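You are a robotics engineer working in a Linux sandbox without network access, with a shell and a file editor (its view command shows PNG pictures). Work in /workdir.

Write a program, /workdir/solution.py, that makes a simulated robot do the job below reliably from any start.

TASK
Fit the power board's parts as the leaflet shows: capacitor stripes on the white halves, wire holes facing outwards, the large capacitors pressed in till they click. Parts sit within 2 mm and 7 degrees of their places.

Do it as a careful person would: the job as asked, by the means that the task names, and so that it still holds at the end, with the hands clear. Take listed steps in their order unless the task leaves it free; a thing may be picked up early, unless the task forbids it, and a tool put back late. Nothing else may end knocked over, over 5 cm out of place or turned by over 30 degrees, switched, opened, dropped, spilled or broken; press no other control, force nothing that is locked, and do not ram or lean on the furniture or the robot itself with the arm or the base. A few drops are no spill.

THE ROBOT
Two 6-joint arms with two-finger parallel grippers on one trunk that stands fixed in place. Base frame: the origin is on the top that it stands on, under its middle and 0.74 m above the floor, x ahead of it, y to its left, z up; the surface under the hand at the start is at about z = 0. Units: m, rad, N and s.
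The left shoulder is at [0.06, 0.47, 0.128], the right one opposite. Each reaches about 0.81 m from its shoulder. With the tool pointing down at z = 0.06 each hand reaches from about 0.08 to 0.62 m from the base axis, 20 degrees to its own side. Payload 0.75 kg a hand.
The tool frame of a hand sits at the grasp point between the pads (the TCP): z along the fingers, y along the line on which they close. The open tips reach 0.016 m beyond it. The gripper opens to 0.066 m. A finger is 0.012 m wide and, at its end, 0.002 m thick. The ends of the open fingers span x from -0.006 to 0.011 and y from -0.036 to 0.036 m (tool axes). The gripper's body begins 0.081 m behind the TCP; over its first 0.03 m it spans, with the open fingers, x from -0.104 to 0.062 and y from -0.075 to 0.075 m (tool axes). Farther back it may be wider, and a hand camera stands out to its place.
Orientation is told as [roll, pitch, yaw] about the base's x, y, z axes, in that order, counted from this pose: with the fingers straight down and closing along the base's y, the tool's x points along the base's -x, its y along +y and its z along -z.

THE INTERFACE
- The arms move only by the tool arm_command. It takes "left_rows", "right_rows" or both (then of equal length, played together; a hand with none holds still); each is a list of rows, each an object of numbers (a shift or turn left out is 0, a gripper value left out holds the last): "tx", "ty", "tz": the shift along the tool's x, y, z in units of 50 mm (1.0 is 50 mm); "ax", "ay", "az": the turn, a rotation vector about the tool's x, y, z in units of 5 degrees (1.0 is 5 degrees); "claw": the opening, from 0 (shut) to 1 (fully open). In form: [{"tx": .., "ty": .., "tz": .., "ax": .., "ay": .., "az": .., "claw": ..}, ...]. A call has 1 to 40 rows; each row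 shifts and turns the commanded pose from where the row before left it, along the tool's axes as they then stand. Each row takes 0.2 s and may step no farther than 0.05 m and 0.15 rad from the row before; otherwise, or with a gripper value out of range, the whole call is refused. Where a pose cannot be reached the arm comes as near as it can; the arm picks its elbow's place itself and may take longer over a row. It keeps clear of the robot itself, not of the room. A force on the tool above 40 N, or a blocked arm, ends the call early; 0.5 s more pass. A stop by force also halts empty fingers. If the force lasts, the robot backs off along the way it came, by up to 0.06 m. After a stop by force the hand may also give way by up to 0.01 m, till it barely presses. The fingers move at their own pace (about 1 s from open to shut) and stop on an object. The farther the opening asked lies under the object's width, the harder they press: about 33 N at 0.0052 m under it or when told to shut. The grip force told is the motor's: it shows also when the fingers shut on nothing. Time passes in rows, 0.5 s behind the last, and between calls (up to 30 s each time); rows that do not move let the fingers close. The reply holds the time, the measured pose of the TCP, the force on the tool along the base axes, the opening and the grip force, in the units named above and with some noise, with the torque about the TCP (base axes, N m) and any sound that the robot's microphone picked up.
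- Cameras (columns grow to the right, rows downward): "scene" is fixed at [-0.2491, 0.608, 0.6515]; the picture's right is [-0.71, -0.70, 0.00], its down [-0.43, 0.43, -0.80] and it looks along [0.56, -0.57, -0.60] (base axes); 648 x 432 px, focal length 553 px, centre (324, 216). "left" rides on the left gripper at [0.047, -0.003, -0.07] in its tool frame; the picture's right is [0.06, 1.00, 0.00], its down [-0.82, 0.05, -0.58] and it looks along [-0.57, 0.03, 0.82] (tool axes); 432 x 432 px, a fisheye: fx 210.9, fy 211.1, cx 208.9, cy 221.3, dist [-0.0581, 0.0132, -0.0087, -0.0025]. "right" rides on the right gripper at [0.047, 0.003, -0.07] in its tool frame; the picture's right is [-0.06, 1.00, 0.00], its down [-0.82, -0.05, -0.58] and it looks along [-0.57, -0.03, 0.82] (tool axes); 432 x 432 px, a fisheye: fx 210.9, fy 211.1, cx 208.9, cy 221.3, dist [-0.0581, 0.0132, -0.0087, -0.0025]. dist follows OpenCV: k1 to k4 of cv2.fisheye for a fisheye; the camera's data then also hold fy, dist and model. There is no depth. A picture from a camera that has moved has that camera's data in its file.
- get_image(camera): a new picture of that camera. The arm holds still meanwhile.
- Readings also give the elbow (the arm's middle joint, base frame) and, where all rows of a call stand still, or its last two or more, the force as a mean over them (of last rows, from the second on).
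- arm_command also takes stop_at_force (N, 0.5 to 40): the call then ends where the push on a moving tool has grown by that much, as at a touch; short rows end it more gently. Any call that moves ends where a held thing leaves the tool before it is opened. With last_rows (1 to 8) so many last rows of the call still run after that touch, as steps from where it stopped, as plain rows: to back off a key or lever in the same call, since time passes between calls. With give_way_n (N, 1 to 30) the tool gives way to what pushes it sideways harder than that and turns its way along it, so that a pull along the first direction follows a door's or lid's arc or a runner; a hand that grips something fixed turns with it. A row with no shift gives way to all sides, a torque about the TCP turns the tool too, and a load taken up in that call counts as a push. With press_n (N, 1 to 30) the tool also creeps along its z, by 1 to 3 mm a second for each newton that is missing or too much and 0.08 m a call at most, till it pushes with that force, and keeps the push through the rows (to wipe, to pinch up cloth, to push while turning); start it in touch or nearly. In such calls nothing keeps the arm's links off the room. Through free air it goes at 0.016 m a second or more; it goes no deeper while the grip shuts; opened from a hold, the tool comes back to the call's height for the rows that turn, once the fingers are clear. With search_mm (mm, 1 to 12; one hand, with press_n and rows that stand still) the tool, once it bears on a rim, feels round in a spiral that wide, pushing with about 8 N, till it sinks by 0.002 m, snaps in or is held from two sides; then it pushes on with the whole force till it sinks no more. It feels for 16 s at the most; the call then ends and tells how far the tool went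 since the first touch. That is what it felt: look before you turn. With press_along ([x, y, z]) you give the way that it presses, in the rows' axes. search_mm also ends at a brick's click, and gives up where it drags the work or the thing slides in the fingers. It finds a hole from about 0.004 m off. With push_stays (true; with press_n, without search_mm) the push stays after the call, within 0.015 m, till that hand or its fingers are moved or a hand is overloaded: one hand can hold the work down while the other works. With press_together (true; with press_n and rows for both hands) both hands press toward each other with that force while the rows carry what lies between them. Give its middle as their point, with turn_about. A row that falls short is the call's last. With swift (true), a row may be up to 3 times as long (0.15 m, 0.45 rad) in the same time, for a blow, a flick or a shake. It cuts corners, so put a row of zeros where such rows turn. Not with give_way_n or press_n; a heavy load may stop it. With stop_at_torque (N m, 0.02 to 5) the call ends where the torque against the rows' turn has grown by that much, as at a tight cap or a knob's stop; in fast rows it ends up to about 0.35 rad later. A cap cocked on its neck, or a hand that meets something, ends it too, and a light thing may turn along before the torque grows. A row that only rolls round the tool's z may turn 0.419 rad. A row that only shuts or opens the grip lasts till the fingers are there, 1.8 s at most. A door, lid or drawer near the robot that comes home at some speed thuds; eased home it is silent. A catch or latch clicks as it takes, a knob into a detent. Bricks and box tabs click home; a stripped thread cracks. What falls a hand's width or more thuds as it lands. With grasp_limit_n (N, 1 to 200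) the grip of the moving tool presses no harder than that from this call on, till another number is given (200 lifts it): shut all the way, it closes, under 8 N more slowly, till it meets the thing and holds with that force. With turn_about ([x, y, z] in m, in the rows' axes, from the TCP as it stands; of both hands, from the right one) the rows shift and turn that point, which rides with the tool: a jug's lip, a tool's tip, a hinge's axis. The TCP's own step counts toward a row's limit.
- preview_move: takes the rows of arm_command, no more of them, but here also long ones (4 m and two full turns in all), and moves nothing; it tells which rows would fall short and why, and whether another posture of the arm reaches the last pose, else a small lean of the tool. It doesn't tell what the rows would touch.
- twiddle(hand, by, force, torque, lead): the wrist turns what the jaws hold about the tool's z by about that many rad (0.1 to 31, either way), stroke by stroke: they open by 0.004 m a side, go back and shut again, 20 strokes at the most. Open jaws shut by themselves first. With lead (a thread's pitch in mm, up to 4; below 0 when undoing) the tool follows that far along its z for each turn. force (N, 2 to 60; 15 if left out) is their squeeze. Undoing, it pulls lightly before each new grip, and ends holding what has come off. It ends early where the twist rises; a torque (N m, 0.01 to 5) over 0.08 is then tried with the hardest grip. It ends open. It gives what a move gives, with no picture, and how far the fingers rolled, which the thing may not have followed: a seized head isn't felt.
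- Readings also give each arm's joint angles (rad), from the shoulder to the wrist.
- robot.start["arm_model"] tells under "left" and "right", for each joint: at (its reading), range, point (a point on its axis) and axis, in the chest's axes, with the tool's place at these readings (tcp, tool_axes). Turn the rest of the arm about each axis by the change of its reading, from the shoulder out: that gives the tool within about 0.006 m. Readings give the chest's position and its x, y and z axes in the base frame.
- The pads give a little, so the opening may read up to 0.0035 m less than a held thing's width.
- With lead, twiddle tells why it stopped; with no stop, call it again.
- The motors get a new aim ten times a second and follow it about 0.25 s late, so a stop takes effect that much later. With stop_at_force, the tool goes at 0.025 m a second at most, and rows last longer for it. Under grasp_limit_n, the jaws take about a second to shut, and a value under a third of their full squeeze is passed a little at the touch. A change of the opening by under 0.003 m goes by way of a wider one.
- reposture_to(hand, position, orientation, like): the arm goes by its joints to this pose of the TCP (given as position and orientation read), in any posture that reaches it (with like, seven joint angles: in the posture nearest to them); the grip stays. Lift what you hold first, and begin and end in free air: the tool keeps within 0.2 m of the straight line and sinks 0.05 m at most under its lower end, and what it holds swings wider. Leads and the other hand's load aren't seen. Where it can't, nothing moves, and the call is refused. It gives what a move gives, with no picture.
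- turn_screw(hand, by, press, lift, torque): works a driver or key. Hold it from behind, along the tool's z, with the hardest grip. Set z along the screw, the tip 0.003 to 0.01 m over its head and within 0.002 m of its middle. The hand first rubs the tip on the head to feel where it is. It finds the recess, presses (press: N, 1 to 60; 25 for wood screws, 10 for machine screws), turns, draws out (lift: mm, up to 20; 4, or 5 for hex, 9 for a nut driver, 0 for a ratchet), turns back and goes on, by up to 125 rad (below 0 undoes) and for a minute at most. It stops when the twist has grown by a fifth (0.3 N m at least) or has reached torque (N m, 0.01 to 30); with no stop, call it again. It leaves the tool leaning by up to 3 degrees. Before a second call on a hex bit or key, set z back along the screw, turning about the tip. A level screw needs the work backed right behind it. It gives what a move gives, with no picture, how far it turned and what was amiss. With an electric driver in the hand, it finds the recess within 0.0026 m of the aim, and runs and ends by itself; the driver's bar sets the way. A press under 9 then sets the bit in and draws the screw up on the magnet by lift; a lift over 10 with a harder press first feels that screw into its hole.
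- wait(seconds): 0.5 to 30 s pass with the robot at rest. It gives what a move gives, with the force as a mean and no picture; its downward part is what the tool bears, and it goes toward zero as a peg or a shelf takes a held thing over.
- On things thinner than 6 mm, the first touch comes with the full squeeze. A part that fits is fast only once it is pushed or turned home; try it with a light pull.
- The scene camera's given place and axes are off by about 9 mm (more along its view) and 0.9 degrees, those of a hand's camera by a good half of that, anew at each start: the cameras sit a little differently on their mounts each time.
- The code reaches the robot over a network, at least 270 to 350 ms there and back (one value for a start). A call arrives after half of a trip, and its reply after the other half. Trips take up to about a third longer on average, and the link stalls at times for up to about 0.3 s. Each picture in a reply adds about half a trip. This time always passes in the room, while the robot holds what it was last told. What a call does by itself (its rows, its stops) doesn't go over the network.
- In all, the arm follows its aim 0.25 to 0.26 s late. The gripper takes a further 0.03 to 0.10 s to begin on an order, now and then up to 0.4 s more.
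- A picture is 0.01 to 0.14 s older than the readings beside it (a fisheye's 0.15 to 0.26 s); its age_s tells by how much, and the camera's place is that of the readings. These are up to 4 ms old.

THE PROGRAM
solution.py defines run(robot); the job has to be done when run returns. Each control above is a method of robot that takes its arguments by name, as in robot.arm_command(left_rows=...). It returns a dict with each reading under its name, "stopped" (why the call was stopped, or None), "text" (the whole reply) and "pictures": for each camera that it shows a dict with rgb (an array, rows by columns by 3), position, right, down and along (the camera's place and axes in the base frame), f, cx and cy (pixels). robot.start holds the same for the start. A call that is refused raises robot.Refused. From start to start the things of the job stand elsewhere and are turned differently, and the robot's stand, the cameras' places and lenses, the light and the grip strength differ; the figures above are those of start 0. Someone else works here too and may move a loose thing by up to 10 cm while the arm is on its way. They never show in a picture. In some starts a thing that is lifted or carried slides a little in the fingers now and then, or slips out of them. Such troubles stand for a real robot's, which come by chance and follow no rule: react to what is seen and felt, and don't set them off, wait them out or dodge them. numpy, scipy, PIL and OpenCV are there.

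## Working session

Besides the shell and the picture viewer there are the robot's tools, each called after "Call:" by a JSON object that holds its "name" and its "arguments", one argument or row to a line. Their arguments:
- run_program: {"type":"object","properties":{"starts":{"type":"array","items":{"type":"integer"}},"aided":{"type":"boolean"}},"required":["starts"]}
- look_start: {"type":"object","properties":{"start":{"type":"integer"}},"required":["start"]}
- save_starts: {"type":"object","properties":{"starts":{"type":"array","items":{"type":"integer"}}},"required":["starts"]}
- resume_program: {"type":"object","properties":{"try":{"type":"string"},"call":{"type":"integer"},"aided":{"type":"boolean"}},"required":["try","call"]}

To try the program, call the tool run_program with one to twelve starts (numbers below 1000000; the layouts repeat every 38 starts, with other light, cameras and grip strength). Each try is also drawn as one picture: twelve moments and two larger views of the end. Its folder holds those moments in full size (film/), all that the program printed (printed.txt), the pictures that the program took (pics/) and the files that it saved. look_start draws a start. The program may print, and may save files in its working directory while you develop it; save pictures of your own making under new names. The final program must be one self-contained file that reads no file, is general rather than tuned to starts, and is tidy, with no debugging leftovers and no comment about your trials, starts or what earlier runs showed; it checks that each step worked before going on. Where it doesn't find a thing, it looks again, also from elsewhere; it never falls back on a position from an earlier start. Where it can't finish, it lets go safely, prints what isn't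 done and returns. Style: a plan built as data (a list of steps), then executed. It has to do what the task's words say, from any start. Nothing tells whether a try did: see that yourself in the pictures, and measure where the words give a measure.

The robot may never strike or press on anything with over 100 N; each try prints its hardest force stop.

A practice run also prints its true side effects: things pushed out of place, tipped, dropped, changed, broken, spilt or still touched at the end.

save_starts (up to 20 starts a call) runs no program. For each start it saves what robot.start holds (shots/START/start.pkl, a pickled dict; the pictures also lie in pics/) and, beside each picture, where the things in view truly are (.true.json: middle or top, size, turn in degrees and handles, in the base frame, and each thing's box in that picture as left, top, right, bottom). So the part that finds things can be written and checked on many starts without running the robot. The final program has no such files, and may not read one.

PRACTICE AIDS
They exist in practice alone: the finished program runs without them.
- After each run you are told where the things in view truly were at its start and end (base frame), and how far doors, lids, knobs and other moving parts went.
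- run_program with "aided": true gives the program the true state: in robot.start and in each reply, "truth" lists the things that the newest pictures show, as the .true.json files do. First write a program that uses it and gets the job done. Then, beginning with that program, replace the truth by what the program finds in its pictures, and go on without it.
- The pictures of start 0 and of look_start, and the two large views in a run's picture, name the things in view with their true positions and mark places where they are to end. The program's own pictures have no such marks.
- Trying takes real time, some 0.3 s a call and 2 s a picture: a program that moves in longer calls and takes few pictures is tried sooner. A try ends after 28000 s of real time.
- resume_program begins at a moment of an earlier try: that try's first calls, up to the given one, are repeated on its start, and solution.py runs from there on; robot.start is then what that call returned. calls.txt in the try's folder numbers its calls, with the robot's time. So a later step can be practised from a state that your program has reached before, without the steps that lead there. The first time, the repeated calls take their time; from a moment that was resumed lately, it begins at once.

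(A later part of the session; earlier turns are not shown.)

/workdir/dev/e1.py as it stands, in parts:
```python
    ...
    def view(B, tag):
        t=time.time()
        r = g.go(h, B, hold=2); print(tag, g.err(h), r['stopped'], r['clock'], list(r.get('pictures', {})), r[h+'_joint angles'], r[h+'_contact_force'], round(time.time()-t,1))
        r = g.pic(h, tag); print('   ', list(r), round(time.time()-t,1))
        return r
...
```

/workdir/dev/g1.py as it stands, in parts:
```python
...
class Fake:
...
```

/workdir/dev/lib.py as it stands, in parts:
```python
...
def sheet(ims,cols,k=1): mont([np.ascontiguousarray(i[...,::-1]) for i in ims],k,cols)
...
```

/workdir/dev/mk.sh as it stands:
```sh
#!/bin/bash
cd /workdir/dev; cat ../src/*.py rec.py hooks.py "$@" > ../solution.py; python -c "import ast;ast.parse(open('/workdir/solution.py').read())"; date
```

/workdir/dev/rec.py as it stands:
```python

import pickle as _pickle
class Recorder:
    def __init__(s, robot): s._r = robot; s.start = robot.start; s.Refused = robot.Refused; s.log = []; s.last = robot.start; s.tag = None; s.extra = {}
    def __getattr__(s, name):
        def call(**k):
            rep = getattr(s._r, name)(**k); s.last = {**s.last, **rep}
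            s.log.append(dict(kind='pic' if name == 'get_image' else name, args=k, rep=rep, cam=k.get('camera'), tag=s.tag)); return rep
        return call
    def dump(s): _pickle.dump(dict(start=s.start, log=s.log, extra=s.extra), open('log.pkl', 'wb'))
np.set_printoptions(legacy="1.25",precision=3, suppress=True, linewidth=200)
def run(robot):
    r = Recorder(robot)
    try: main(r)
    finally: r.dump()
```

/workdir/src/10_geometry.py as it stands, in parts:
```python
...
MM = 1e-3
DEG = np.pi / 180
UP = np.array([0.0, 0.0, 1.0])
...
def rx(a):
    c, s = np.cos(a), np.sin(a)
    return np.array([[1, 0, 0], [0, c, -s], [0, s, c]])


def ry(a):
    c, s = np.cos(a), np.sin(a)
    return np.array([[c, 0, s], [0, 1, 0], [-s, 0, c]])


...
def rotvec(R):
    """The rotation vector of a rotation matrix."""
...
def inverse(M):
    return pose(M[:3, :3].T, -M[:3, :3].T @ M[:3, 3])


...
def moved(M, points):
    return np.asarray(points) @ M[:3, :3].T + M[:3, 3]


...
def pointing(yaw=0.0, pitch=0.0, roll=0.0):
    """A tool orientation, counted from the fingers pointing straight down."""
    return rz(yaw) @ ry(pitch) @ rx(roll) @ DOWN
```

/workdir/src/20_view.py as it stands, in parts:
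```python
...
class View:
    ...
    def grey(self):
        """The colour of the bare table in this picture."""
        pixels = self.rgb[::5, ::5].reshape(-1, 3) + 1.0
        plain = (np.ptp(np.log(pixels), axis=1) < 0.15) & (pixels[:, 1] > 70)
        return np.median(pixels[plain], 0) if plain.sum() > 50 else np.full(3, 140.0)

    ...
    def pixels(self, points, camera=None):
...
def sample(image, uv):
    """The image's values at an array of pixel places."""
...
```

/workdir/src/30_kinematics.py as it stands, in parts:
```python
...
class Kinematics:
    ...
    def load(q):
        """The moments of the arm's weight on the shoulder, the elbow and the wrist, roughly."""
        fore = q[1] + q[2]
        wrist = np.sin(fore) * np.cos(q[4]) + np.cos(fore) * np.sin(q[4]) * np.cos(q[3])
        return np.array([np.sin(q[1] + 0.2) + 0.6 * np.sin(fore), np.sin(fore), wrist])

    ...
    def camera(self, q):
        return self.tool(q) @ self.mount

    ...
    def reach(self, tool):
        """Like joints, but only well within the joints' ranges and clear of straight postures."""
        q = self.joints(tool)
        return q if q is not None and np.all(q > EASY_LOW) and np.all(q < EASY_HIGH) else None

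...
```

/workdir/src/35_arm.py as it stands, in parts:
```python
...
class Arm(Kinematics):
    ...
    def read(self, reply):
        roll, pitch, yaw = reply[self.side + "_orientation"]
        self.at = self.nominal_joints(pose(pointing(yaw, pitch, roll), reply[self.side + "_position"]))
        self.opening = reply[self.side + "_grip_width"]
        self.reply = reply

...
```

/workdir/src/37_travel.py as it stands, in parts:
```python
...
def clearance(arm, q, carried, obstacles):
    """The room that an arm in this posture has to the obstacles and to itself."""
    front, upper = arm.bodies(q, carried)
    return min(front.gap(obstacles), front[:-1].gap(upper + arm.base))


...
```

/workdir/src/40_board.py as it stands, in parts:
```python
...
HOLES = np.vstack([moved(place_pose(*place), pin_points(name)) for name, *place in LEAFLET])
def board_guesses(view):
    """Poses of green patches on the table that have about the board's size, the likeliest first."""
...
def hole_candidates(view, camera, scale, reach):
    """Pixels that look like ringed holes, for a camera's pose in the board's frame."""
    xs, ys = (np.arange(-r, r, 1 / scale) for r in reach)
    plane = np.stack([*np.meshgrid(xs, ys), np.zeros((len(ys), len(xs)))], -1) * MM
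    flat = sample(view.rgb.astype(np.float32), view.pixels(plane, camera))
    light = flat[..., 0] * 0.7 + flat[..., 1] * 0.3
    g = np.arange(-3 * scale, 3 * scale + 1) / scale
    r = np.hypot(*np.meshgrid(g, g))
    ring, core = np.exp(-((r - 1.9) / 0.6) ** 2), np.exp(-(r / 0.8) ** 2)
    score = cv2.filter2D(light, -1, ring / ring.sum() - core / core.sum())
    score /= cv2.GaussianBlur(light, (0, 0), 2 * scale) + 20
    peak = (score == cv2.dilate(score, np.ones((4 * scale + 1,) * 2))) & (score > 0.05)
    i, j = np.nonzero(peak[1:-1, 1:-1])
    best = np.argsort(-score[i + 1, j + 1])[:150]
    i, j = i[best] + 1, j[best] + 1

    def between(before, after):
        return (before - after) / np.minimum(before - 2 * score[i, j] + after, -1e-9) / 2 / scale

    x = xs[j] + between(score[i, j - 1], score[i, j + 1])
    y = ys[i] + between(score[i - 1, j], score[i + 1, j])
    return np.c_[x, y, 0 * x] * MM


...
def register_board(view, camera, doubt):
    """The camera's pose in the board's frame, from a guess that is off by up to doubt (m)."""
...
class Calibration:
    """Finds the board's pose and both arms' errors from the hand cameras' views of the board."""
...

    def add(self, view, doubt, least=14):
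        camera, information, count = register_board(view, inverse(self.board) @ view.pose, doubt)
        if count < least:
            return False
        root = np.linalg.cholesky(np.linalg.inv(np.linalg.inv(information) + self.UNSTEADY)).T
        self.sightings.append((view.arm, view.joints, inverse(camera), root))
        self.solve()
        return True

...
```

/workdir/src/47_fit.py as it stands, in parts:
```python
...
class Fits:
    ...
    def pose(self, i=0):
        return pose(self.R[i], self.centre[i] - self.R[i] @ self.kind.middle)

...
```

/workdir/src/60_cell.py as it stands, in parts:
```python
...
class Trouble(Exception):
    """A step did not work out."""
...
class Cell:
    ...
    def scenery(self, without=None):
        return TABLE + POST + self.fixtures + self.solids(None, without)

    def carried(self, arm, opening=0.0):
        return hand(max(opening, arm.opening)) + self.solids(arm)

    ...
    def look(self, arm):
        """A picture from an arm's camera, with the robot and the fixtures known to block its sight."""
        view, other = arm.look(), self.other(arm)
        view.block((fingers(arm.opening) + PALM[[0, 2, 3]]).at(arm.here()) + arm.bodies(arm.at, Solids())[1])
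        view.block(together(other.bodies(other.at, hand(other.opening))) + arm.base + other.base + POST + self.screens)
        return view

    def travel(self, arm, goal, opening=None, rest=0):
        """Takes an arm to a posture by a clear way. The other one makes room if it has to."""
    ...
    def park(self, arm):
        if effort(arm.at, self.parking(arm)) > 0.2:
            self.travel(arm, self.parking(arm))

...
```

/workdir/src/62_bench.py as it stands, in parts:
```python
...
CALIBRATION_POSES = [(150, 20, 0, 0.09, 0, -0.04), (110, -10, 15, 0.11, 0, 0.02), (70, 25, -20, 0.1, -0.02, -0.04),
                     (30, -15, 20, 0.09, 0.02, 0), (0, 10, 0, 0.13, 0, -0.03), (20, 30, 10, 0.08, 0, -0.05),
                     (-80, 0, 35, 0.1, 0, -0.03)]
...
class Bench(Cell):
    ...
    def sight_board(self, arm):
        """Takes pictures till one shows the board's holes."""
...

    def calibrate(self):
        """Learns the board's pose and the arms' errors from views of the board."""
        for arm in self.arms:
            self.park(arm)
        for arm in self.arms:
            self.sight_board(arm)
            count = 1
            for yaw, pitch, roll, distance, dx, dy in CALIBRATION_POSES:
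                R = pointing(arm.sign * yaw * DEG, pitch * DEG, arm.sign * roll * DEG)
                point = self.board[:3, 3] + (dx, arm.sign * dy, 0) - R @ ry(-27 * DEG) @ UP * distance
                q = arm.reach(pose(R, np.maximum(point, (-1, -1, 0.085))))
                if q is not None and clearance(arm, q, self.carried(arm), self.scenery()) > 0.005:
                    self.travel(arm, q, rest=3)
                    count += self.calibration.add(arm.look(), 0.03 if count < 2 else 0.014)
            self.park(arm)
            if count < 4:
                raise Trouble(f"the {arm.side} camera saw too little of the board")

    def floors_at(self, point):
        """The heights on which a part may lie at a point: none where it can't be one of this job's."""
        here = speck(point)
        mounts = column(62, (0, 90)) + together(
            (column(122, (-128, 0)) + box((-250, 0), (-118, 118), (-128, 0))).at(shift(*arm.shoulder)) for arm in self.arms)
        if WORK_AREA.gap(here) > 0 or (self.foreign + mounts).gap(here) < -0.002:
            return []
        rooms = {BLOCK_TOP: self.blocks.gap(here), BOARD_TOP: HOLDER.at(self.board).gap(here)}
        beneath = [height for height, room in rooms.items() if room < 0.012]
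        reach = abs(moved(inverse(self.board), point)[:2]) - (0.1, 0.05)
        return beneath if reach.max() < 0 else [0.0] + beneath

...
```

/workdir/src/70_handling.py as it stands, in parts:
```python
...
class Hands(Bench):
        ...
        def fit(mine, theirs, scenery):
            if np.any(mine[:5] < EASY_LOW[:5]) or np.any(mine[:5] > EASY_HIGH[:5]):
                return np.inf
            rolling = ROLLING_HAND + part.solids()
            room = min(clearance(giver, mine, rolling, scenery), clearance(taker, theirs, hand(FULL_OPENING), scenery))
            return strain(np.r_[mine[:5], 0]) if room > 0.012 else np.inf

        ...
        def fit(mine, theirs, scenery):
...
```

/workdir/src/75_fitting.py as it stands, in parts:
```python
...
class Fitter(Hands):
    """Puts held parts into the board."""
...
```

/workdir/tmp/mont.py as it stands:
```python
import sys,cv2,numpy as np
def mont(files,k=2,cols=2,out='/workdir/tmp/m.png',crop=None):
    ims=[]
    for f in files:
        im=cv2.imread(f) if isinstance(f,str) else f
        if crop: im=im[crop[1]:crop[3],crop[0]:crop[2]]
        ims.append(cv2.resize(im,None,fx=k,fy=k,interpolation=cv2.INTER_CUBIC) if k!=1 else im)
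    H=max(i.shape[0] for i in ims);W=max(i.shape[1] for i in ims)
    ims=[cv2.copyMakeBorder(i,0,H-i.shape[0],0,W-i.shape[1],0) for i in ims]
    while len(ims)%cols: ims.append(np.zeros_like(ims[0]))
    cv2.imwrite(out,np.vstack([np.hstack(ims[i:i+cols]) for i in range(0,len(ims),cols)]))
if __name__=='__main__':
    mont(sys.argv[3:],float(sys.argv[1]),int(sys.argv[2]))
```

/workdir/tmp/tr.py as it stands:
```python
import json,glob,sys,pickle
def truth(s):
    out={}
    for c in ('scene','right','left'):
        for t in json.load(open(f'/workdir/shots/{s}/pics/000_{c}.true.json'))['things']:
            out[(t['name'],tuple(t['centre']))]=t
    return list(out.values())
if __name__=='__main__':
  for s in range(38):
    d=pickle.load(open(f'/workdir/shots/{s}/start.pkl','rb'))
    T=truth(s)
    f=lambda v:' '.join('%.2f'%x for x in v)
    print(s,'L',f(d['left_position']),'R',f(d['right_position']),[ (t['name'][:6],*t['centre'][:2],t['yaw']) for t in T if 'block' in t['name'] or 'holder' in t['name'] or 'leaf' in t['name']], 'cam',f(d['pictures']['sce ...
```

Call:
{"name": "run_program", "arguments": {
  "starts": [25,21],
  "aided": true
}}

```text
start 25: the program crashed; ended at 37 s after 18 calls; force stops 0; side effects: none; picture: runs/017_start25/film.png
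truly, at the start (base frame, m): buzzer middle [0.386, 0.016, 0.01], turned 32.0 degrees; film capacitor middle [0.415, 0.079, 0.006], turned 14.0 degrees; screw terminal middle [0.425, 0.135, 0.006], turned -157.0 degrees; screw terminal middle [0.189, 0.184, 0.006], turned 103.0 degrees; choke middle [0.396, -0.058, 0.014], turned -58.0 degrees; small capacitor middle [0.479, 0.001, 0.008], turned -137.0 degrees; small capacitor middle [0.532, 0.342, 0.008], turned 175.0 degrees; power relay middle [0.53, -0.284, 0.016], turned 97.0 degrees; power relay middle [0.167, 0.099, 0.016], turned -146.0 degrees; power relay middle [0.394, 0.393, 0.016], turned 137.0 degrees; transformer middle [0.193, 0.333, 0.019], turned 2.0 degrees; heat sink middle [0.403, -0.25, 0.016], turned 0.0 degrees; large capacitor middle [0.085, 0.202, 0.013], turned 147.0 degrees; large capacitor middle [0.122, -0.051, 0.013], turned 57.0 degrees; clock module middle [0.409, -0.411, 0.017], turned -90.0 degrees; control knob middle [0.351, -0.387, 0.022], turned -90.0 degrees
truly, at the end (base frame, m): buzzer middle [0.386, 0.016, 0.01], turned 32.0 degrees; film capacitor middle [0.415, 0.079, 0.006], turned 14.0 degrees; screw terminal middle [0.425, 0.135, 0.006], turned -157.0 degrees; screw terminal middle [0.189, 0.184, 0.006], turned 103.0 degrees; choke middle [0.396, -0.058, 0.014], turned -58.0 degrees; small capacitor middle [0.479, 0.001, 0.008], turned -137.0 degrees; small capacitor middle [0.532, 0.342, 0.008], turned 175.0 degrees; power relay middle [0.53, -0.284, 0.016], turned 97.0 degrees; power relay middle [0.167, 0.099, 0.016], turned -146.0 degrees; power relay middle [0.394, 0.393, 0.016], turned 137.0 degrees; transformer middle [0.193, 0.333, 0.019], turned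 2.0 degrees; heat sink middle [0.403, -0.25, 0.016], turned 0.0 degrees; large capacitor middle [0.085, 0.202, 0.013], turned 147.0 degrees; large capacitor middle [0.122, -0.051, 0.013], turned 57.0 degrees; spacer middle [0.293, -0.363, 0.025], turned -90.0 degrees; spacer middle [0.235, -0.363, 0.025], turned -90.0 degrees
Traceback (most recent call last):
  File "solution.py", line 2110, in run
    try: main(r)
         ~~~~^^^
  File "solution.py", line 2143, in main
    c = Fitter(r); c.calibrate(); c.survey(); print(clock(r), 'survey', len(c.parts), 'cpu %.0f' % time.process_time())
                   ~~~~~~~~~~~^^
  File "solution.py", line 1656, in calibrate
    raise Trouble(f"the {arm.side} camera saw too little of the board")
<run_path>.Trouble: the left camera saw too little of the board

start 21: the program crashed; ended at 30 s after 12 calls; force stops 0; side effects: none; picture: runs/017_start21/film.png
truly, at the start (base frame, m): buzzer middle [0.171, 0.03, 0.01], turned -14.0 degrees; film capacitor middle [0.145, 0.1, 0.006], turned 146.0 degrees; screw terminal middle [0.185, 0.28, 0.006], turned -81.0 degrees; screw terminal middle [0.117, 0.158, 0.006], turned -32.0 degrees; choke middle [0.443, -0.09, 0.014], turned 5.0 degrees; small capacitor middle [0.408, -0.104, 0.008], turned 16.0 degrees; small capacitor middle [0.365, 0.38, 0.008], turned -52.0 degrees; power relay middle [0.397, -0.184, 0.016], turned 133.0 degrees; power relay middle [0.403, 0.0, 0.016], turned -163.0 degrees; power relay middle [0.119, 0.034, 0.016], turned -141.0 degrees; transformer middle [0.504, 0.286, 0.017], turned 1.0 degrees; heat sink middle [0.115, -0.207, 0.007], turned -174.0 degrees; large capacitor middle [0.463, -0.01, 0.013], turned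 -13.0 degrees; large capacitor middle [0.298, 0.067, 0.02], turned 19.0 degrees; power board holder middle [0.275, -0.07, 0.014], turned -90.0 degrees; wide parts block middle [0.333, 0.207, 0.006], turned -90.0 degrees
truly, at the end (base frame, m): buzzer middle [0.171, 0.03, 0.01], turned -14.0 degrees; film capacitor middle [0.145, 0.1, 0.006], turned 146.0 degrees; screw terminal middle [0.185, 0.28, 0.006], turned -81.0 degrees; screw terminal middle [0.117, 0.158, 0.006], turned -32.0 degrees; choke middle [0.443, -0.09, 0.014], turned 5.0 degrees; small capacitor middle [0.408, -0.104, 0.008], turned 16.0 degrees; small capacitor middle [0.365, 0.38, 0.008], turned -52.0 degrees; power relay middle [0.397, -0.184, 0.016], turned 133.0 degrees; power relay middle [0.403, 0.0, 0.016], turned -163.0 degrees; power relay middle [0.119, 0.034, 0.016], turned -141.0 degrees; transformer middle [0.504, 0.286, 0.017], turned 1.0 degrees; heat sink middle [0.115, -0.207, 0.007], turned -174.0 degrees; large capacitor middle [0.463, -0.01, 0.013], turned -13.0 degrees; large capacitor middle [0.298, 0.067, 0.02], turned 19.0 degrees; spacer middle [0.235, -0.365, 0.025], turned -90.0 degrees; thumb nut middle [0.293, -0.365, 0.021], turned -90.0 degrees
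Traceback (most recent call last):
  File "solution.py", line 2110, in run
    try: main(r)
         ~~~~^^^
  File "solution.py", line 2143, in main
    c = Fitter(r); c.calibrate(); c.survey(); print(clock(r), 'survey', len(c.parts), 'cpu %.0f' % time.process_time())
                   ~~~~~~~~~~~^^
  File "solution.py", line 1656, in calibrate
    raise Trouble(f"the {arm.side} camera saw too little of the board")
<run_path>.Trouble: the left camera saw too little of the board
```

```bash
cd /workdir/dev; python - <<'E'
p='/workdir/src/62_bench.py'; s=open(p).read()
s=s.replace("self.scenery()) > 0.005:","self.scenery()) > -0.006:")
open(p,'w').write(s)
E
cat > g3.py <<'E'
from g1 import *
start,err,board,fix,P=pickle.load(open(f'/workdir/tmp/scene21.pkl','rb'))
c=Fitter(Fake(start)); c.calibration=Calibration(c.arms,board); self=c
for arm in c.arms:
    for yaw, pitch, roll, distance, dx, dy in CALIBRATION_POSES:
        R = pointing(arm.sign * yaw * DEG, pitch * DEG, arm.sign * roll * DEG)
        point = self.board[:3, 3] + (dx, arm.sign * dy, 0) - R @ ry(-27 * DEG) @ UP * distance
        q = arm.reach(pose(R, np.maximum(point, (-1, -1, 0.085))))
        print(arm.side,yaw,point,q is not None and clearance(arm, q, self.carried(arm), self.scenery()))
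E
python g3.py; cat ../runs/017_start25/calls.txt | cut -c1-100
```

```text
left 150 [ 0.287 -0.024  0.111] 0.04129407171514444
left 110 [ 0.324 -0.036  0.107] False
left 70 [ 0.227 -0.034  0.117] False
left 30 [ 0.26  -0.016  0.084] 0.0013427407801791177
left 0 [ 0.239 -0.039  0.146] 0.06
left 20 [ 0.285 -0.009  0.101] 0.02705072610325323
left -80 [ 0.219 -0.075  0.095] False
right 150 [ 0.287 -0.115  0.111] 0.04129407171514441
right 110 [ 0.324 -0.102  0.107] 0.02569620604787274
right 70 [ 0.227 -0.104  0.117] 0.03760904788855889
right 30 [ 0.26  -0.122  0.084] 0.001342740780179194
right 0 [ 0.239 -0.099  0.146] 0.06
right 20 [ 0.285 -0.129  0.101] 0.02705072610325312
right -80 [ 0.219 -0.063  0.095] False
1 0.9 s reposture_to
2 2.0 s reposture_to
3 3.5 s arm_command
4 5.3 s arm_command
5 5.7 s get_image
6 9.4 s arm_command
7 9.7 s get_image
8 17.3 s arm_command
9 17.6 s get_image
10 21.2 s arm_command
11 21.6 s get_image
12 25.4 s arm_command
13 25.8 s get_image
14 30.0 s arm_command
15 30.3 s get_image
16 32.9 s arm_command
17 33.2 s get_image
18 36.6 s arm_command
```

```bash
cd /workdir/dev; cat > g4.py <<'E'
from lib import *
ims=[]
for run in ('017_start25','017_start21'):
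    L,K,V=load(run); arms=list(K.values()); C=None; print(run,[t['centre'] for t in L['start']['truth'] if 'holder' in t['name']],[M[:3,3] for M in board_guesses(V[0])])
    for v in V[1:]:
        v.pose=v.arm.camera(v.joints); ims.append(cv2.resize(v.rgb,(300,300)))
        if C is None:
            for B in board_guesses(v):
                T=Calibration(arms,B); n=register_board(v,inverse(B)@v.pose,0.02)[2]; print('guess',B[:3,3],rotvec(B[:3,:3])[2]/DEG,n)
                if T.add(v,0.02): C=T; break
        else:
            print([register_board(v,inverse(C.board)@v.pose,d)[2] for d in (0.014,0.03,0.06)]); C.add(v,0.03)
sheet(ims,6)
E
python g4.py
```

```text
017_start25 [] [array([ 0.271, -0.029,  0.022]), array([ 0.271, -0.029,  0.022])]
guess [ 0.264 -0.024  0.022] -90.0 24
[np.int64(8), np.int64(12), np.int64(10)]
[np.int64(8), np.int64(8), 0]
[np.int64(8), 0, 0]
[0, 0, 0]
[np.int64(19), np.int64(18), np.int64(18)]
017_start21 [[0.275, -0.07, 0.014]] [array([ 0.272, -0.086,  0.022]), array([ 0.272, -0.086,  0.022])]
guess [ 0.267 -0.064  0.022] -90.0 34
[np.int64(24), np.int64(24), np.int64(24)]
[np.int64(19), np.int64(19), np.int64(19)]
```

View /workdir/tmp/m.png

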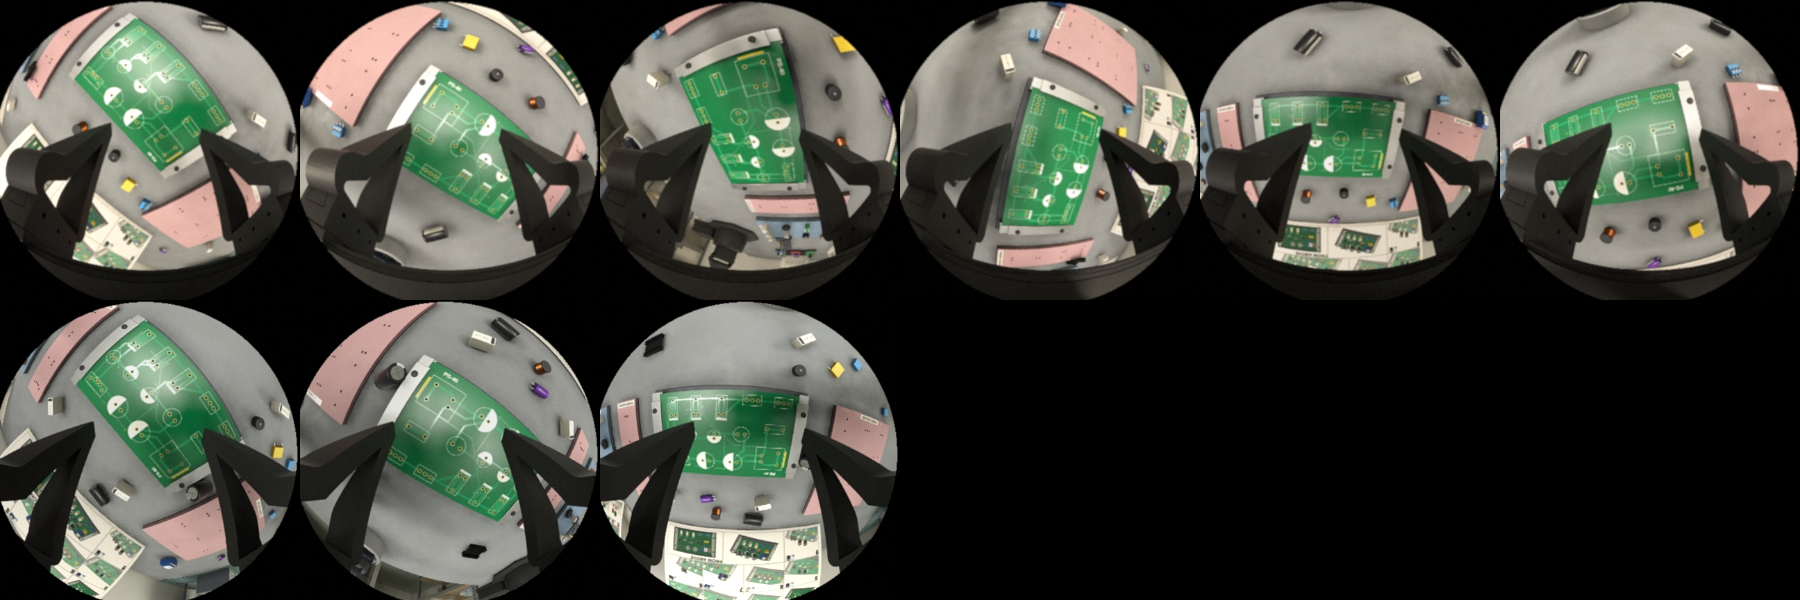

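```bash
cd /workdir/dev; cat > g5.py <<'E'
from lib import *
ims=[]
for run in (25,21,4):
    L,K,V=load(f'016_start{run}'); B=L['extra']['board']; V=[v for v in V if v.tag=='cal']
    for v in (V[3],V[-3]):
        xs,ys=np.arange(-102,102,1/3),np.arange(-67,67,1/3)
        plane=np.stack([*np.meshgrid(xs,ys),np.zeros((len(ys),len(xs)))],-1)*MM
        cam=inverse(B)@v.pose; f=sample(v.rgb.astype(np.float32),v.pixels(plane,cam))[::-1]
        ims.append(f.astype(np.uint8)); g=np.clip((f[...,0]-f[...,2])*3+128,0,255).astype(np.uint8)
        if v is V[3]: ims.append(np.dstack([g]*3))
    print(run,[(v.name[0],int(register_board(v,inverse(B)@v.pose,0.003)[2]),round(np.linalg.norm(v.pose[:3,3]-B[:3,3]),2)) for v in V])
sheet(ims,3)
E
python g5.py
```

```text
25 [('l', 20, np.float64(0.2)), ('l', 15, np.float64(0.18)), ('l', 11, np.float64(0.18)), ('l', 14, np.float64(0.2)), ('l', 10, np.float64(0.17)), ('l', 0, np.float64(0.22)), ('l', 19, np.float64(0.18)), ('r', 38, np.float64(0.18)), ('r', 30, np.float64(0.18)), ('r', 24, np.float64(0.18)), ('r', 26, np.float64(0.19)), ('r', 21, np.float64(0.16)), ('r', 21, np.float64(0.21)), ('r', 29, np.float64(0.17))]
21 [('l', 34, np.float64(0.2)), ('l', 24, np.float64(0.17)), ('l', 24, np.float64(0.16)), ('l', 19, np.float64(0.21)), ('l', 24, np.float64(0.16)), ('r', 32, np.float64(0.2)), ('r', 19, np.float64(0.17)), ('r', 16, np.float64(0.19)), ('r', 17, np.float64(0.19)), ('r', 16, np.float64(0.17)), ('r', 14, np.float64(0.21)), ('r', 24, np.float64(0.18))]
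4 [('l', 36, np.float64(0.2)), ('l', 28, np.float64(0.17)), ('l', 25, np.float64(0.18)), ('l', 27, np.float64(0.2)), ('l', 21, np.float64(0.17)), ('l', 21, np.float64(0.22)), ('l', 23, np.float64(0.18)), ('r', 36, np.float64(0.19)), ('r', 30, np.float64(0.18)), ('r', 27, np.float64(0.19)), ('r', 32, np.float64(0.2)), ('r', 25, np.float64(0.17)), ('r', 27, np.float64(0.22)), ('r', 32, np.float64(0.19))]
```

View /workdir/tmp/m.png

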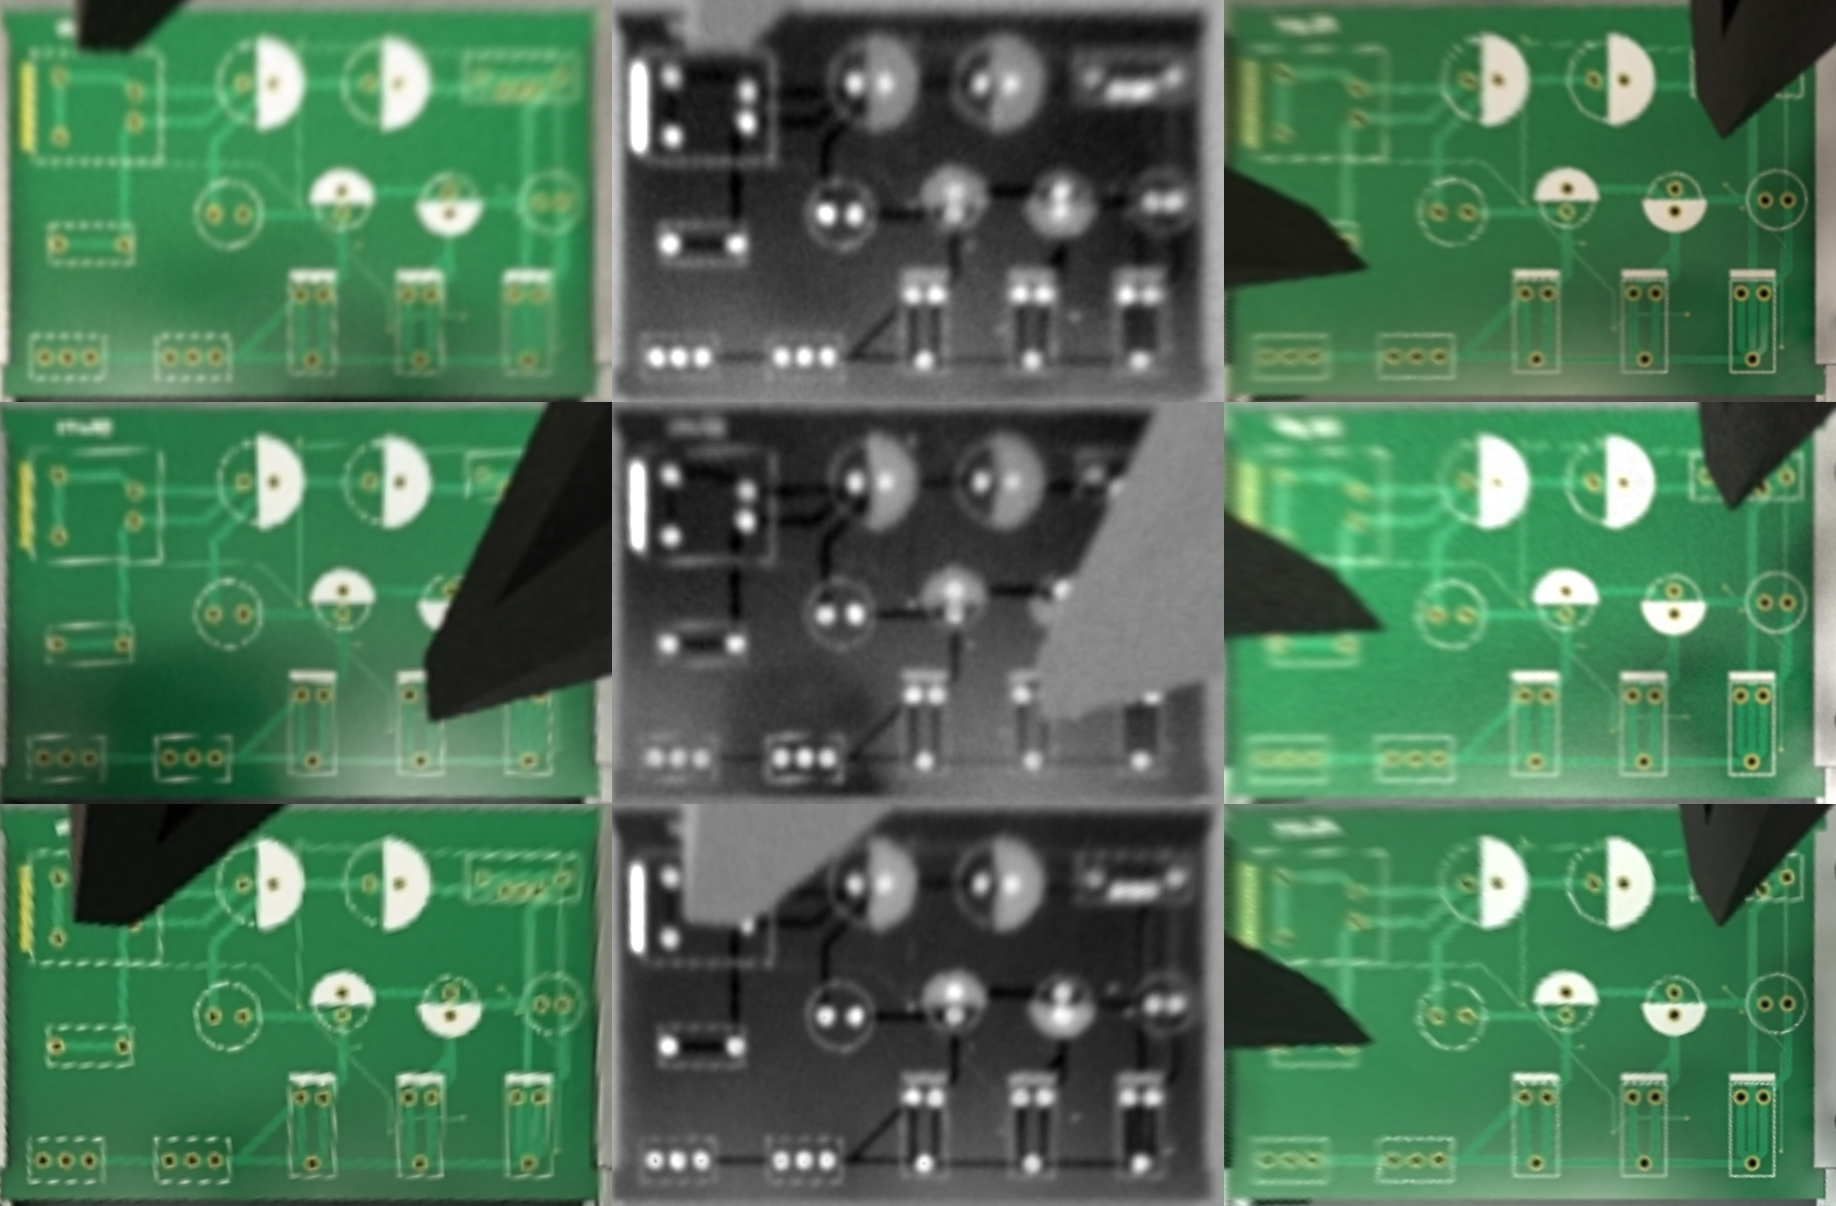

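```bash
cd /workdir/dev; cat > g6.py <<'E'
from lib import *
for run in (25,7,11,21,22,23,4,36):
    L,K,V=load(f'016_start{run}'); V=[v for v in V if v.tag=='cal']; arms=list(K.values()); B=L['extra']['board']
    C=Calibration(arms,B); n=[]; res=[]
    for v in V:
        v.pose=v.arm.camera(v.joints); cam,info,k=register_board(v,inverse(C.board)@v.pose,0.014); n.append(int(k)); C.add(v,0.014)
        f=hole_candidates(v,cam,3,(95,60)); d=cKDTree(f).query(HOLES)[0]; res.append(np.median(d[d<0.0007])/MM if k else 9)
    e=[np.linalg.norm(moved(fb@inverse(C.board)@a.camera(q),moved(fb,[0,0,0]))-moved(fb,[0,0,0]))/MM for a,q,fb,_ in C.sightings]
    print(run,n,'res %.2f'%np.median(res),'cost %.1f'%C.fit.cost,'board miss %.2f %.2f'%(np.mean(e),np.max(e)),C.board[:2,3])
E
python g6.py; python - <<'E'
p='/workdir/src/40_board.py'; s=open(p).read()
a=s.index("    light = flat[..., 0] * 0.7"); b=s.index("    i, j = np.nonzero(peak[1:-1")
s=s[:a]+'''    gold = (flat / view.grey.astype(np.float32)) @ np.float32([2, 1, -3])
    g = np.arange(-5 * scale, 5 * scale + 1) / scale
    r = np.hypot(*np.meshgrid(g, g))
    ring, around = np.exp(-((r - 1.5) / 0.9) ** 2), np.exp(-((r - 3.4) / 0.8) ** 2)
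    score = cv2.filter2D(gold, -1, ring / ring.sum() - around / around.sum())
    peak = (score == cv2.dilate(score, np.ones((4 * scale + 1,) * 2))) & (score > 0.1)
'''+s[b:]
s=s.replace('"""Pixels that look like ringed holes, for a camera\'s pose in the board\'s frame."""','"""Points of the board\'s plane that look like the holes\' golden rings, for a camera\'s pose in the board\'s frame."""').replace("[:150]","[:80]")
open(p,'w').write(s)
E
python g6.py
```

```text
25 [21, 8, 0, 8, 10, 0, 19, 38, 30, 24, 26, 21, 21, 29] res 0.10 cost 10.4 board miss 0.14 0.26 [ 0.273 -0.022]
7 [31, 19, 13, 23, 20, 20, 25, 37, 31, 26, 29, 21, 25, 28] res 0.09 cost 16.0 board miss 0.16 0.31 [ 0.278 -0.024]
11 [36, 25, 19, 32, 24, 29, 25, 0, 0, 0, 10, 0, 0, 27] res 0.10 cost 170.1 board miss 0.71 3.72 [ 0.267 -0.031]
21 [34, 24, 24, 19, 24, 0, 9, 0, 7, 0, 0, 0] res 0.40 cost 8.8 board miss 0.16 0.25 [ 0.285 -0.068]
22 [37, 27, 18, 29, 22, 24, 24, 37, 29, 27, 34, 22, 28, 30] res 0.10 cost 19.3 board miss 0.17 0.22 [ 0.277 -0.024]
23 [33, 24, 17, 21, 19, 19, 22, 36, 30, 20, 29, 22, 26, 29] res 0.09 cost 22.0 board miss 0.23 0.58 [ 0.272 -0.019]
4 [36, 28, 25, 27, 21, 21, 23, 0, 30, 27, 32, 25, 27, 32] res 0.10 cost 20.3 board miss 0.18 0.29 [ 0.279 -0.023]
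36 [31, 20, 15, 20, 20, 26, 34, 32, 25, 20, 20, 20, 28, 21] res 0.08 cost 15.6 board miss 0.14 0.20 [ 0.227 -0.074]
25 [30, 26, 33, 36, 24, 29, 22, 36, 29, 35, 36, 30, 32, 26] res 0.23 cost 20.4 board miss 0.19 0.36 [ 0.273 -0.021]
7 [35, 26, 28, 31, 26, 27, 26, 38, 29, 33, 34, 28, 27, 28] res 0.19 cost 23.0 board miss 0.22 0.49 [ 0.277 -0.024]
11 [36, 27, 35, 35, 29, 33, 25, 35, 30, 35, 34, 28, 32, 24] res 0.19 cost 17.8 board miss 0.19 0.58 [ 0.28  -0.023]
21 [36, 28, 30, 26, 24, 35, 27, 35, 37, 33, 31, 27] res 0.21 cost 26.4 board miss 0.17 0.33 [ 0.278 -0.069]
22 [33, 29, 36, 36, 33, 28, 23, 37, 28, 36, 36, 31, 31, 27] res 0.19 cost 16.2 board miss 0.20 0.31 [ 0.277 -0.024]
23 [34, 28, 33, 35, 27, 28, 23, 36, 30, 36, 37, 29, 32, 29] res 0.21 cost 25.2 board miss 0.24 0.58 [ 0.272 -0.019]
4 [36, 27, 36, 36, 31, 24, 22, 38, 30, 35, 38, 32, 34, 27] res 0.18 cost 20.6 board miss 0.20 0.45 [ 0.279 -0.022]
36 [34, 28, 35, 30, 27, 27, 36, 29, 34, 37, 32, 31, 26, 36] res 0.19 cost 19.6 board miss 0.15 0.23 [ 0.227 -0.074]
```

```bash
cd /workdir/dev; python - <<'E'
p='/workdir/src/40_board.py'; s=open(p).read()
a=s.index("    gold = (flat / view.grey"); b=s.index("    i, j = np.nonzero(peak[1:-1")
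s=s[:a]+'''    flat /= view.grey.astype(np.float32)
    g = np.arange(-5 * scale, 5 * scale + 1) / scale
    r = np.hypot(*np.meshgrid(g, g))
    core, ring, around = (np.exp(-((r - radius) / 0.75) ** 2) for radius in (0, 1.7, 3.4))
    core, ring, around = (kernel / kernel.sum() for kernel in (core, ring, around))
    gold = cv2.filter2D(flat @ np.float32([2, 1, -3]), -1, ring - around)
    score = gold + KK * cv2.filter2D(flat[..., 0], -1, ring - core)
    peak = (score == cv2.dilate(score, np.ones((4 * scale + 1,) * 2))) & (gold > 0.08)
'''+s[b:]
open(p,'w').write(s)
E
sed -i 's/^from lib import \*/from lib import *\nimport lib; lib.KK=float(sys.argv[1])/' g6.py; (python g6.py 1 > /tmp/a.txt & python g6.py 2.5 > /tmp/b.txt; wait); cat /tmp/a.txt /tmp/b.txt
```

```text
25 [38, 27, 34, 37, 27, 29, 25, 38, 31, 33, 38, 31, 34, 26] res 0.11 cost 14.7 board miss 0.18 0.32 [ 0.273 -0.021]
7 [38, 26, 36, 38, 31, 31, 27, 38, 31, 36, 38, 31, 33, 28] res 0.09 cost 15.8 board miss 0.16 0.38 [ 0.277 -0.024]
11 [38, 27, 36, 38, 30, 33, 25, 37, 31, 37, 34, 30, 33, 26] res 0.10 cost 19.6 board miss 0.22 0.61 [ 0.279 -0.023]
21 [38, 28, 32, 29, 26, 36, 29, 36, 38, 34, 33, 31] res 0.10 cost 23.7 board miss 0.16 0.28 [ 0.277 -0.069]
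22 [38, 29, 36, 38, 34, 29, 28, 38, 31, 35, 38, 30, 33, 30] res 0.09 cost 18.2 board miss 0.17 0.24 [ 0.277 -0.024]
23 [38, 28, 35, 38, 30, 29, 24, 37, 31, 36, 38, 32, 34, 30] res 0.10 cost 23.3 board miss 0.22 0.57 [ 0.272 -0.019]
4 [38, 28, 36, 37, 30, 26, 24, 38, 30, 37, 38, 32, 34, 28] res 0.11 cost 21.0 board miss 0.19 0.32 [ 0.279 -0.023]
36 [37, 29, 35, 34, 30, 27, 37, 30, 36, 38, 31, 32, 26, 37] res 0.09 cost 14.7 board miss 0.14 0.21 [ 0.227 -0.074]
25 [38, 27, 30, 33, 22, 26, 21, 38, 31, 31, 38, 30, 34, 26] res 0.09 cost 16.0 board miss 0.18 0.30 [ 0.272 -0.021]
7 [38, 26, 32, 38, 31, 30, 27, 38, 31, 33, 38, 29, 33, 28] res 0.10 cost 15.3 board miss 0.15 0.36 [ 0.278 -0.024]
11 [38, 27, 31, 38, 28, 33, 25, 37, 31, 35, 34, 30, 33, 26] res 0.09 cost 21.0 board miss 0.22 0.64 [ 0.279 -0.023]
21 [38, 28, 31, 28, 26, 36, 29, 32, 37, 29, 33, 30] res 0.09 cost 26.3 board miss 0.17 0.29 [ 0.277 -0.069]
22 [38, 29, 34, 38, 33, 29, 27, 38, 30, 35, 37, 29, 33, 30] res 0.10 cost 19.4 board miss 0.17 0.25 [ 0.277 -0.024]
23 [38, 28, 27, 38, 28, 29, 24, 37, 31, 33, 38, 32, 34, 29] res 0.10 cost 25.1 board miss 0.23 0.56 [ 0.272 -0.019]
4 [38, 28, 35, 37, 27, 26, 24, 38, 30, 36, 38, 31, 34, 28] res 0.11 cost 23.7 board miss 0.20 0.34 [ 0.28  -0.023]
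36 [37, 28, 29, 33, 29, 27, 37, 30, 36, 38, 31, 32, 26, 37] res 0.09 cost 14.0 board miss 0.13 0.21 [ 0.226 -0.074]
```

```bash
cd /workdir/dev; python - <<'E'
p='/workdir/src/40_board.py'; s=open(p).read()
s=s.replace("gold + KK * cv2","gold + cv2").replace("least=14","least=17")
open(p,'w').write(s)
p='/workdir/src/62_bench.py'; s=open(p).read()
a=s.index("    def calibrate(self):"); b=s.index("    def floors_at")
s=s[:a]+'''    def calibration_postures(self, arm):
        """Postures that show the board from many sides. The tool leans where the board is far."""
        for yaw, pitch, roll, distance, dx, dy in CALIBRATION_POSES:
            for lean in (0, 8, 16, 24):
                R = rx(arm.sign * lean * DEG) @ pointing(arm.sign * yaw * DEG, pitch * DEG, arm.sign * roll * DEG)
                point = self.board[:3, 3] + (dx, arm.sign * dy, 0) - R @ ry(-27 * DEG) @ UP * distance
                q = arm.reach(pose(R, np.maximum(point, (-1, -1, 0.085))))
                if q is not None and clearance(arm, q, self.carried(arm), self.scenery()) > -0.006:
                    yield q
                    break

    def calibrate(self):
        """Learns the board's pose and the arms' errors from views of the board."""
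        for arm in self.arms:
            self.park(arm)
        for arm in self.arms:
            self.sight_board(arm)
            count = 1
            for q in self.calibration_postures(arm):
                self.travel(arm, q, rest=3)
                count += self.calibration.add(arm.look(), 0.03 if count < 2 else 0.014)
            self.park(arm)
            if count < 3:
                raise Trouble(f"the {arm.side} camera saw too little of the board")

'''+s[b:]
open(p,'w').write(s)
E
./mk.sh j1.py
```

```text
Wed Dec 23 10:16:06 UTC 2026
```

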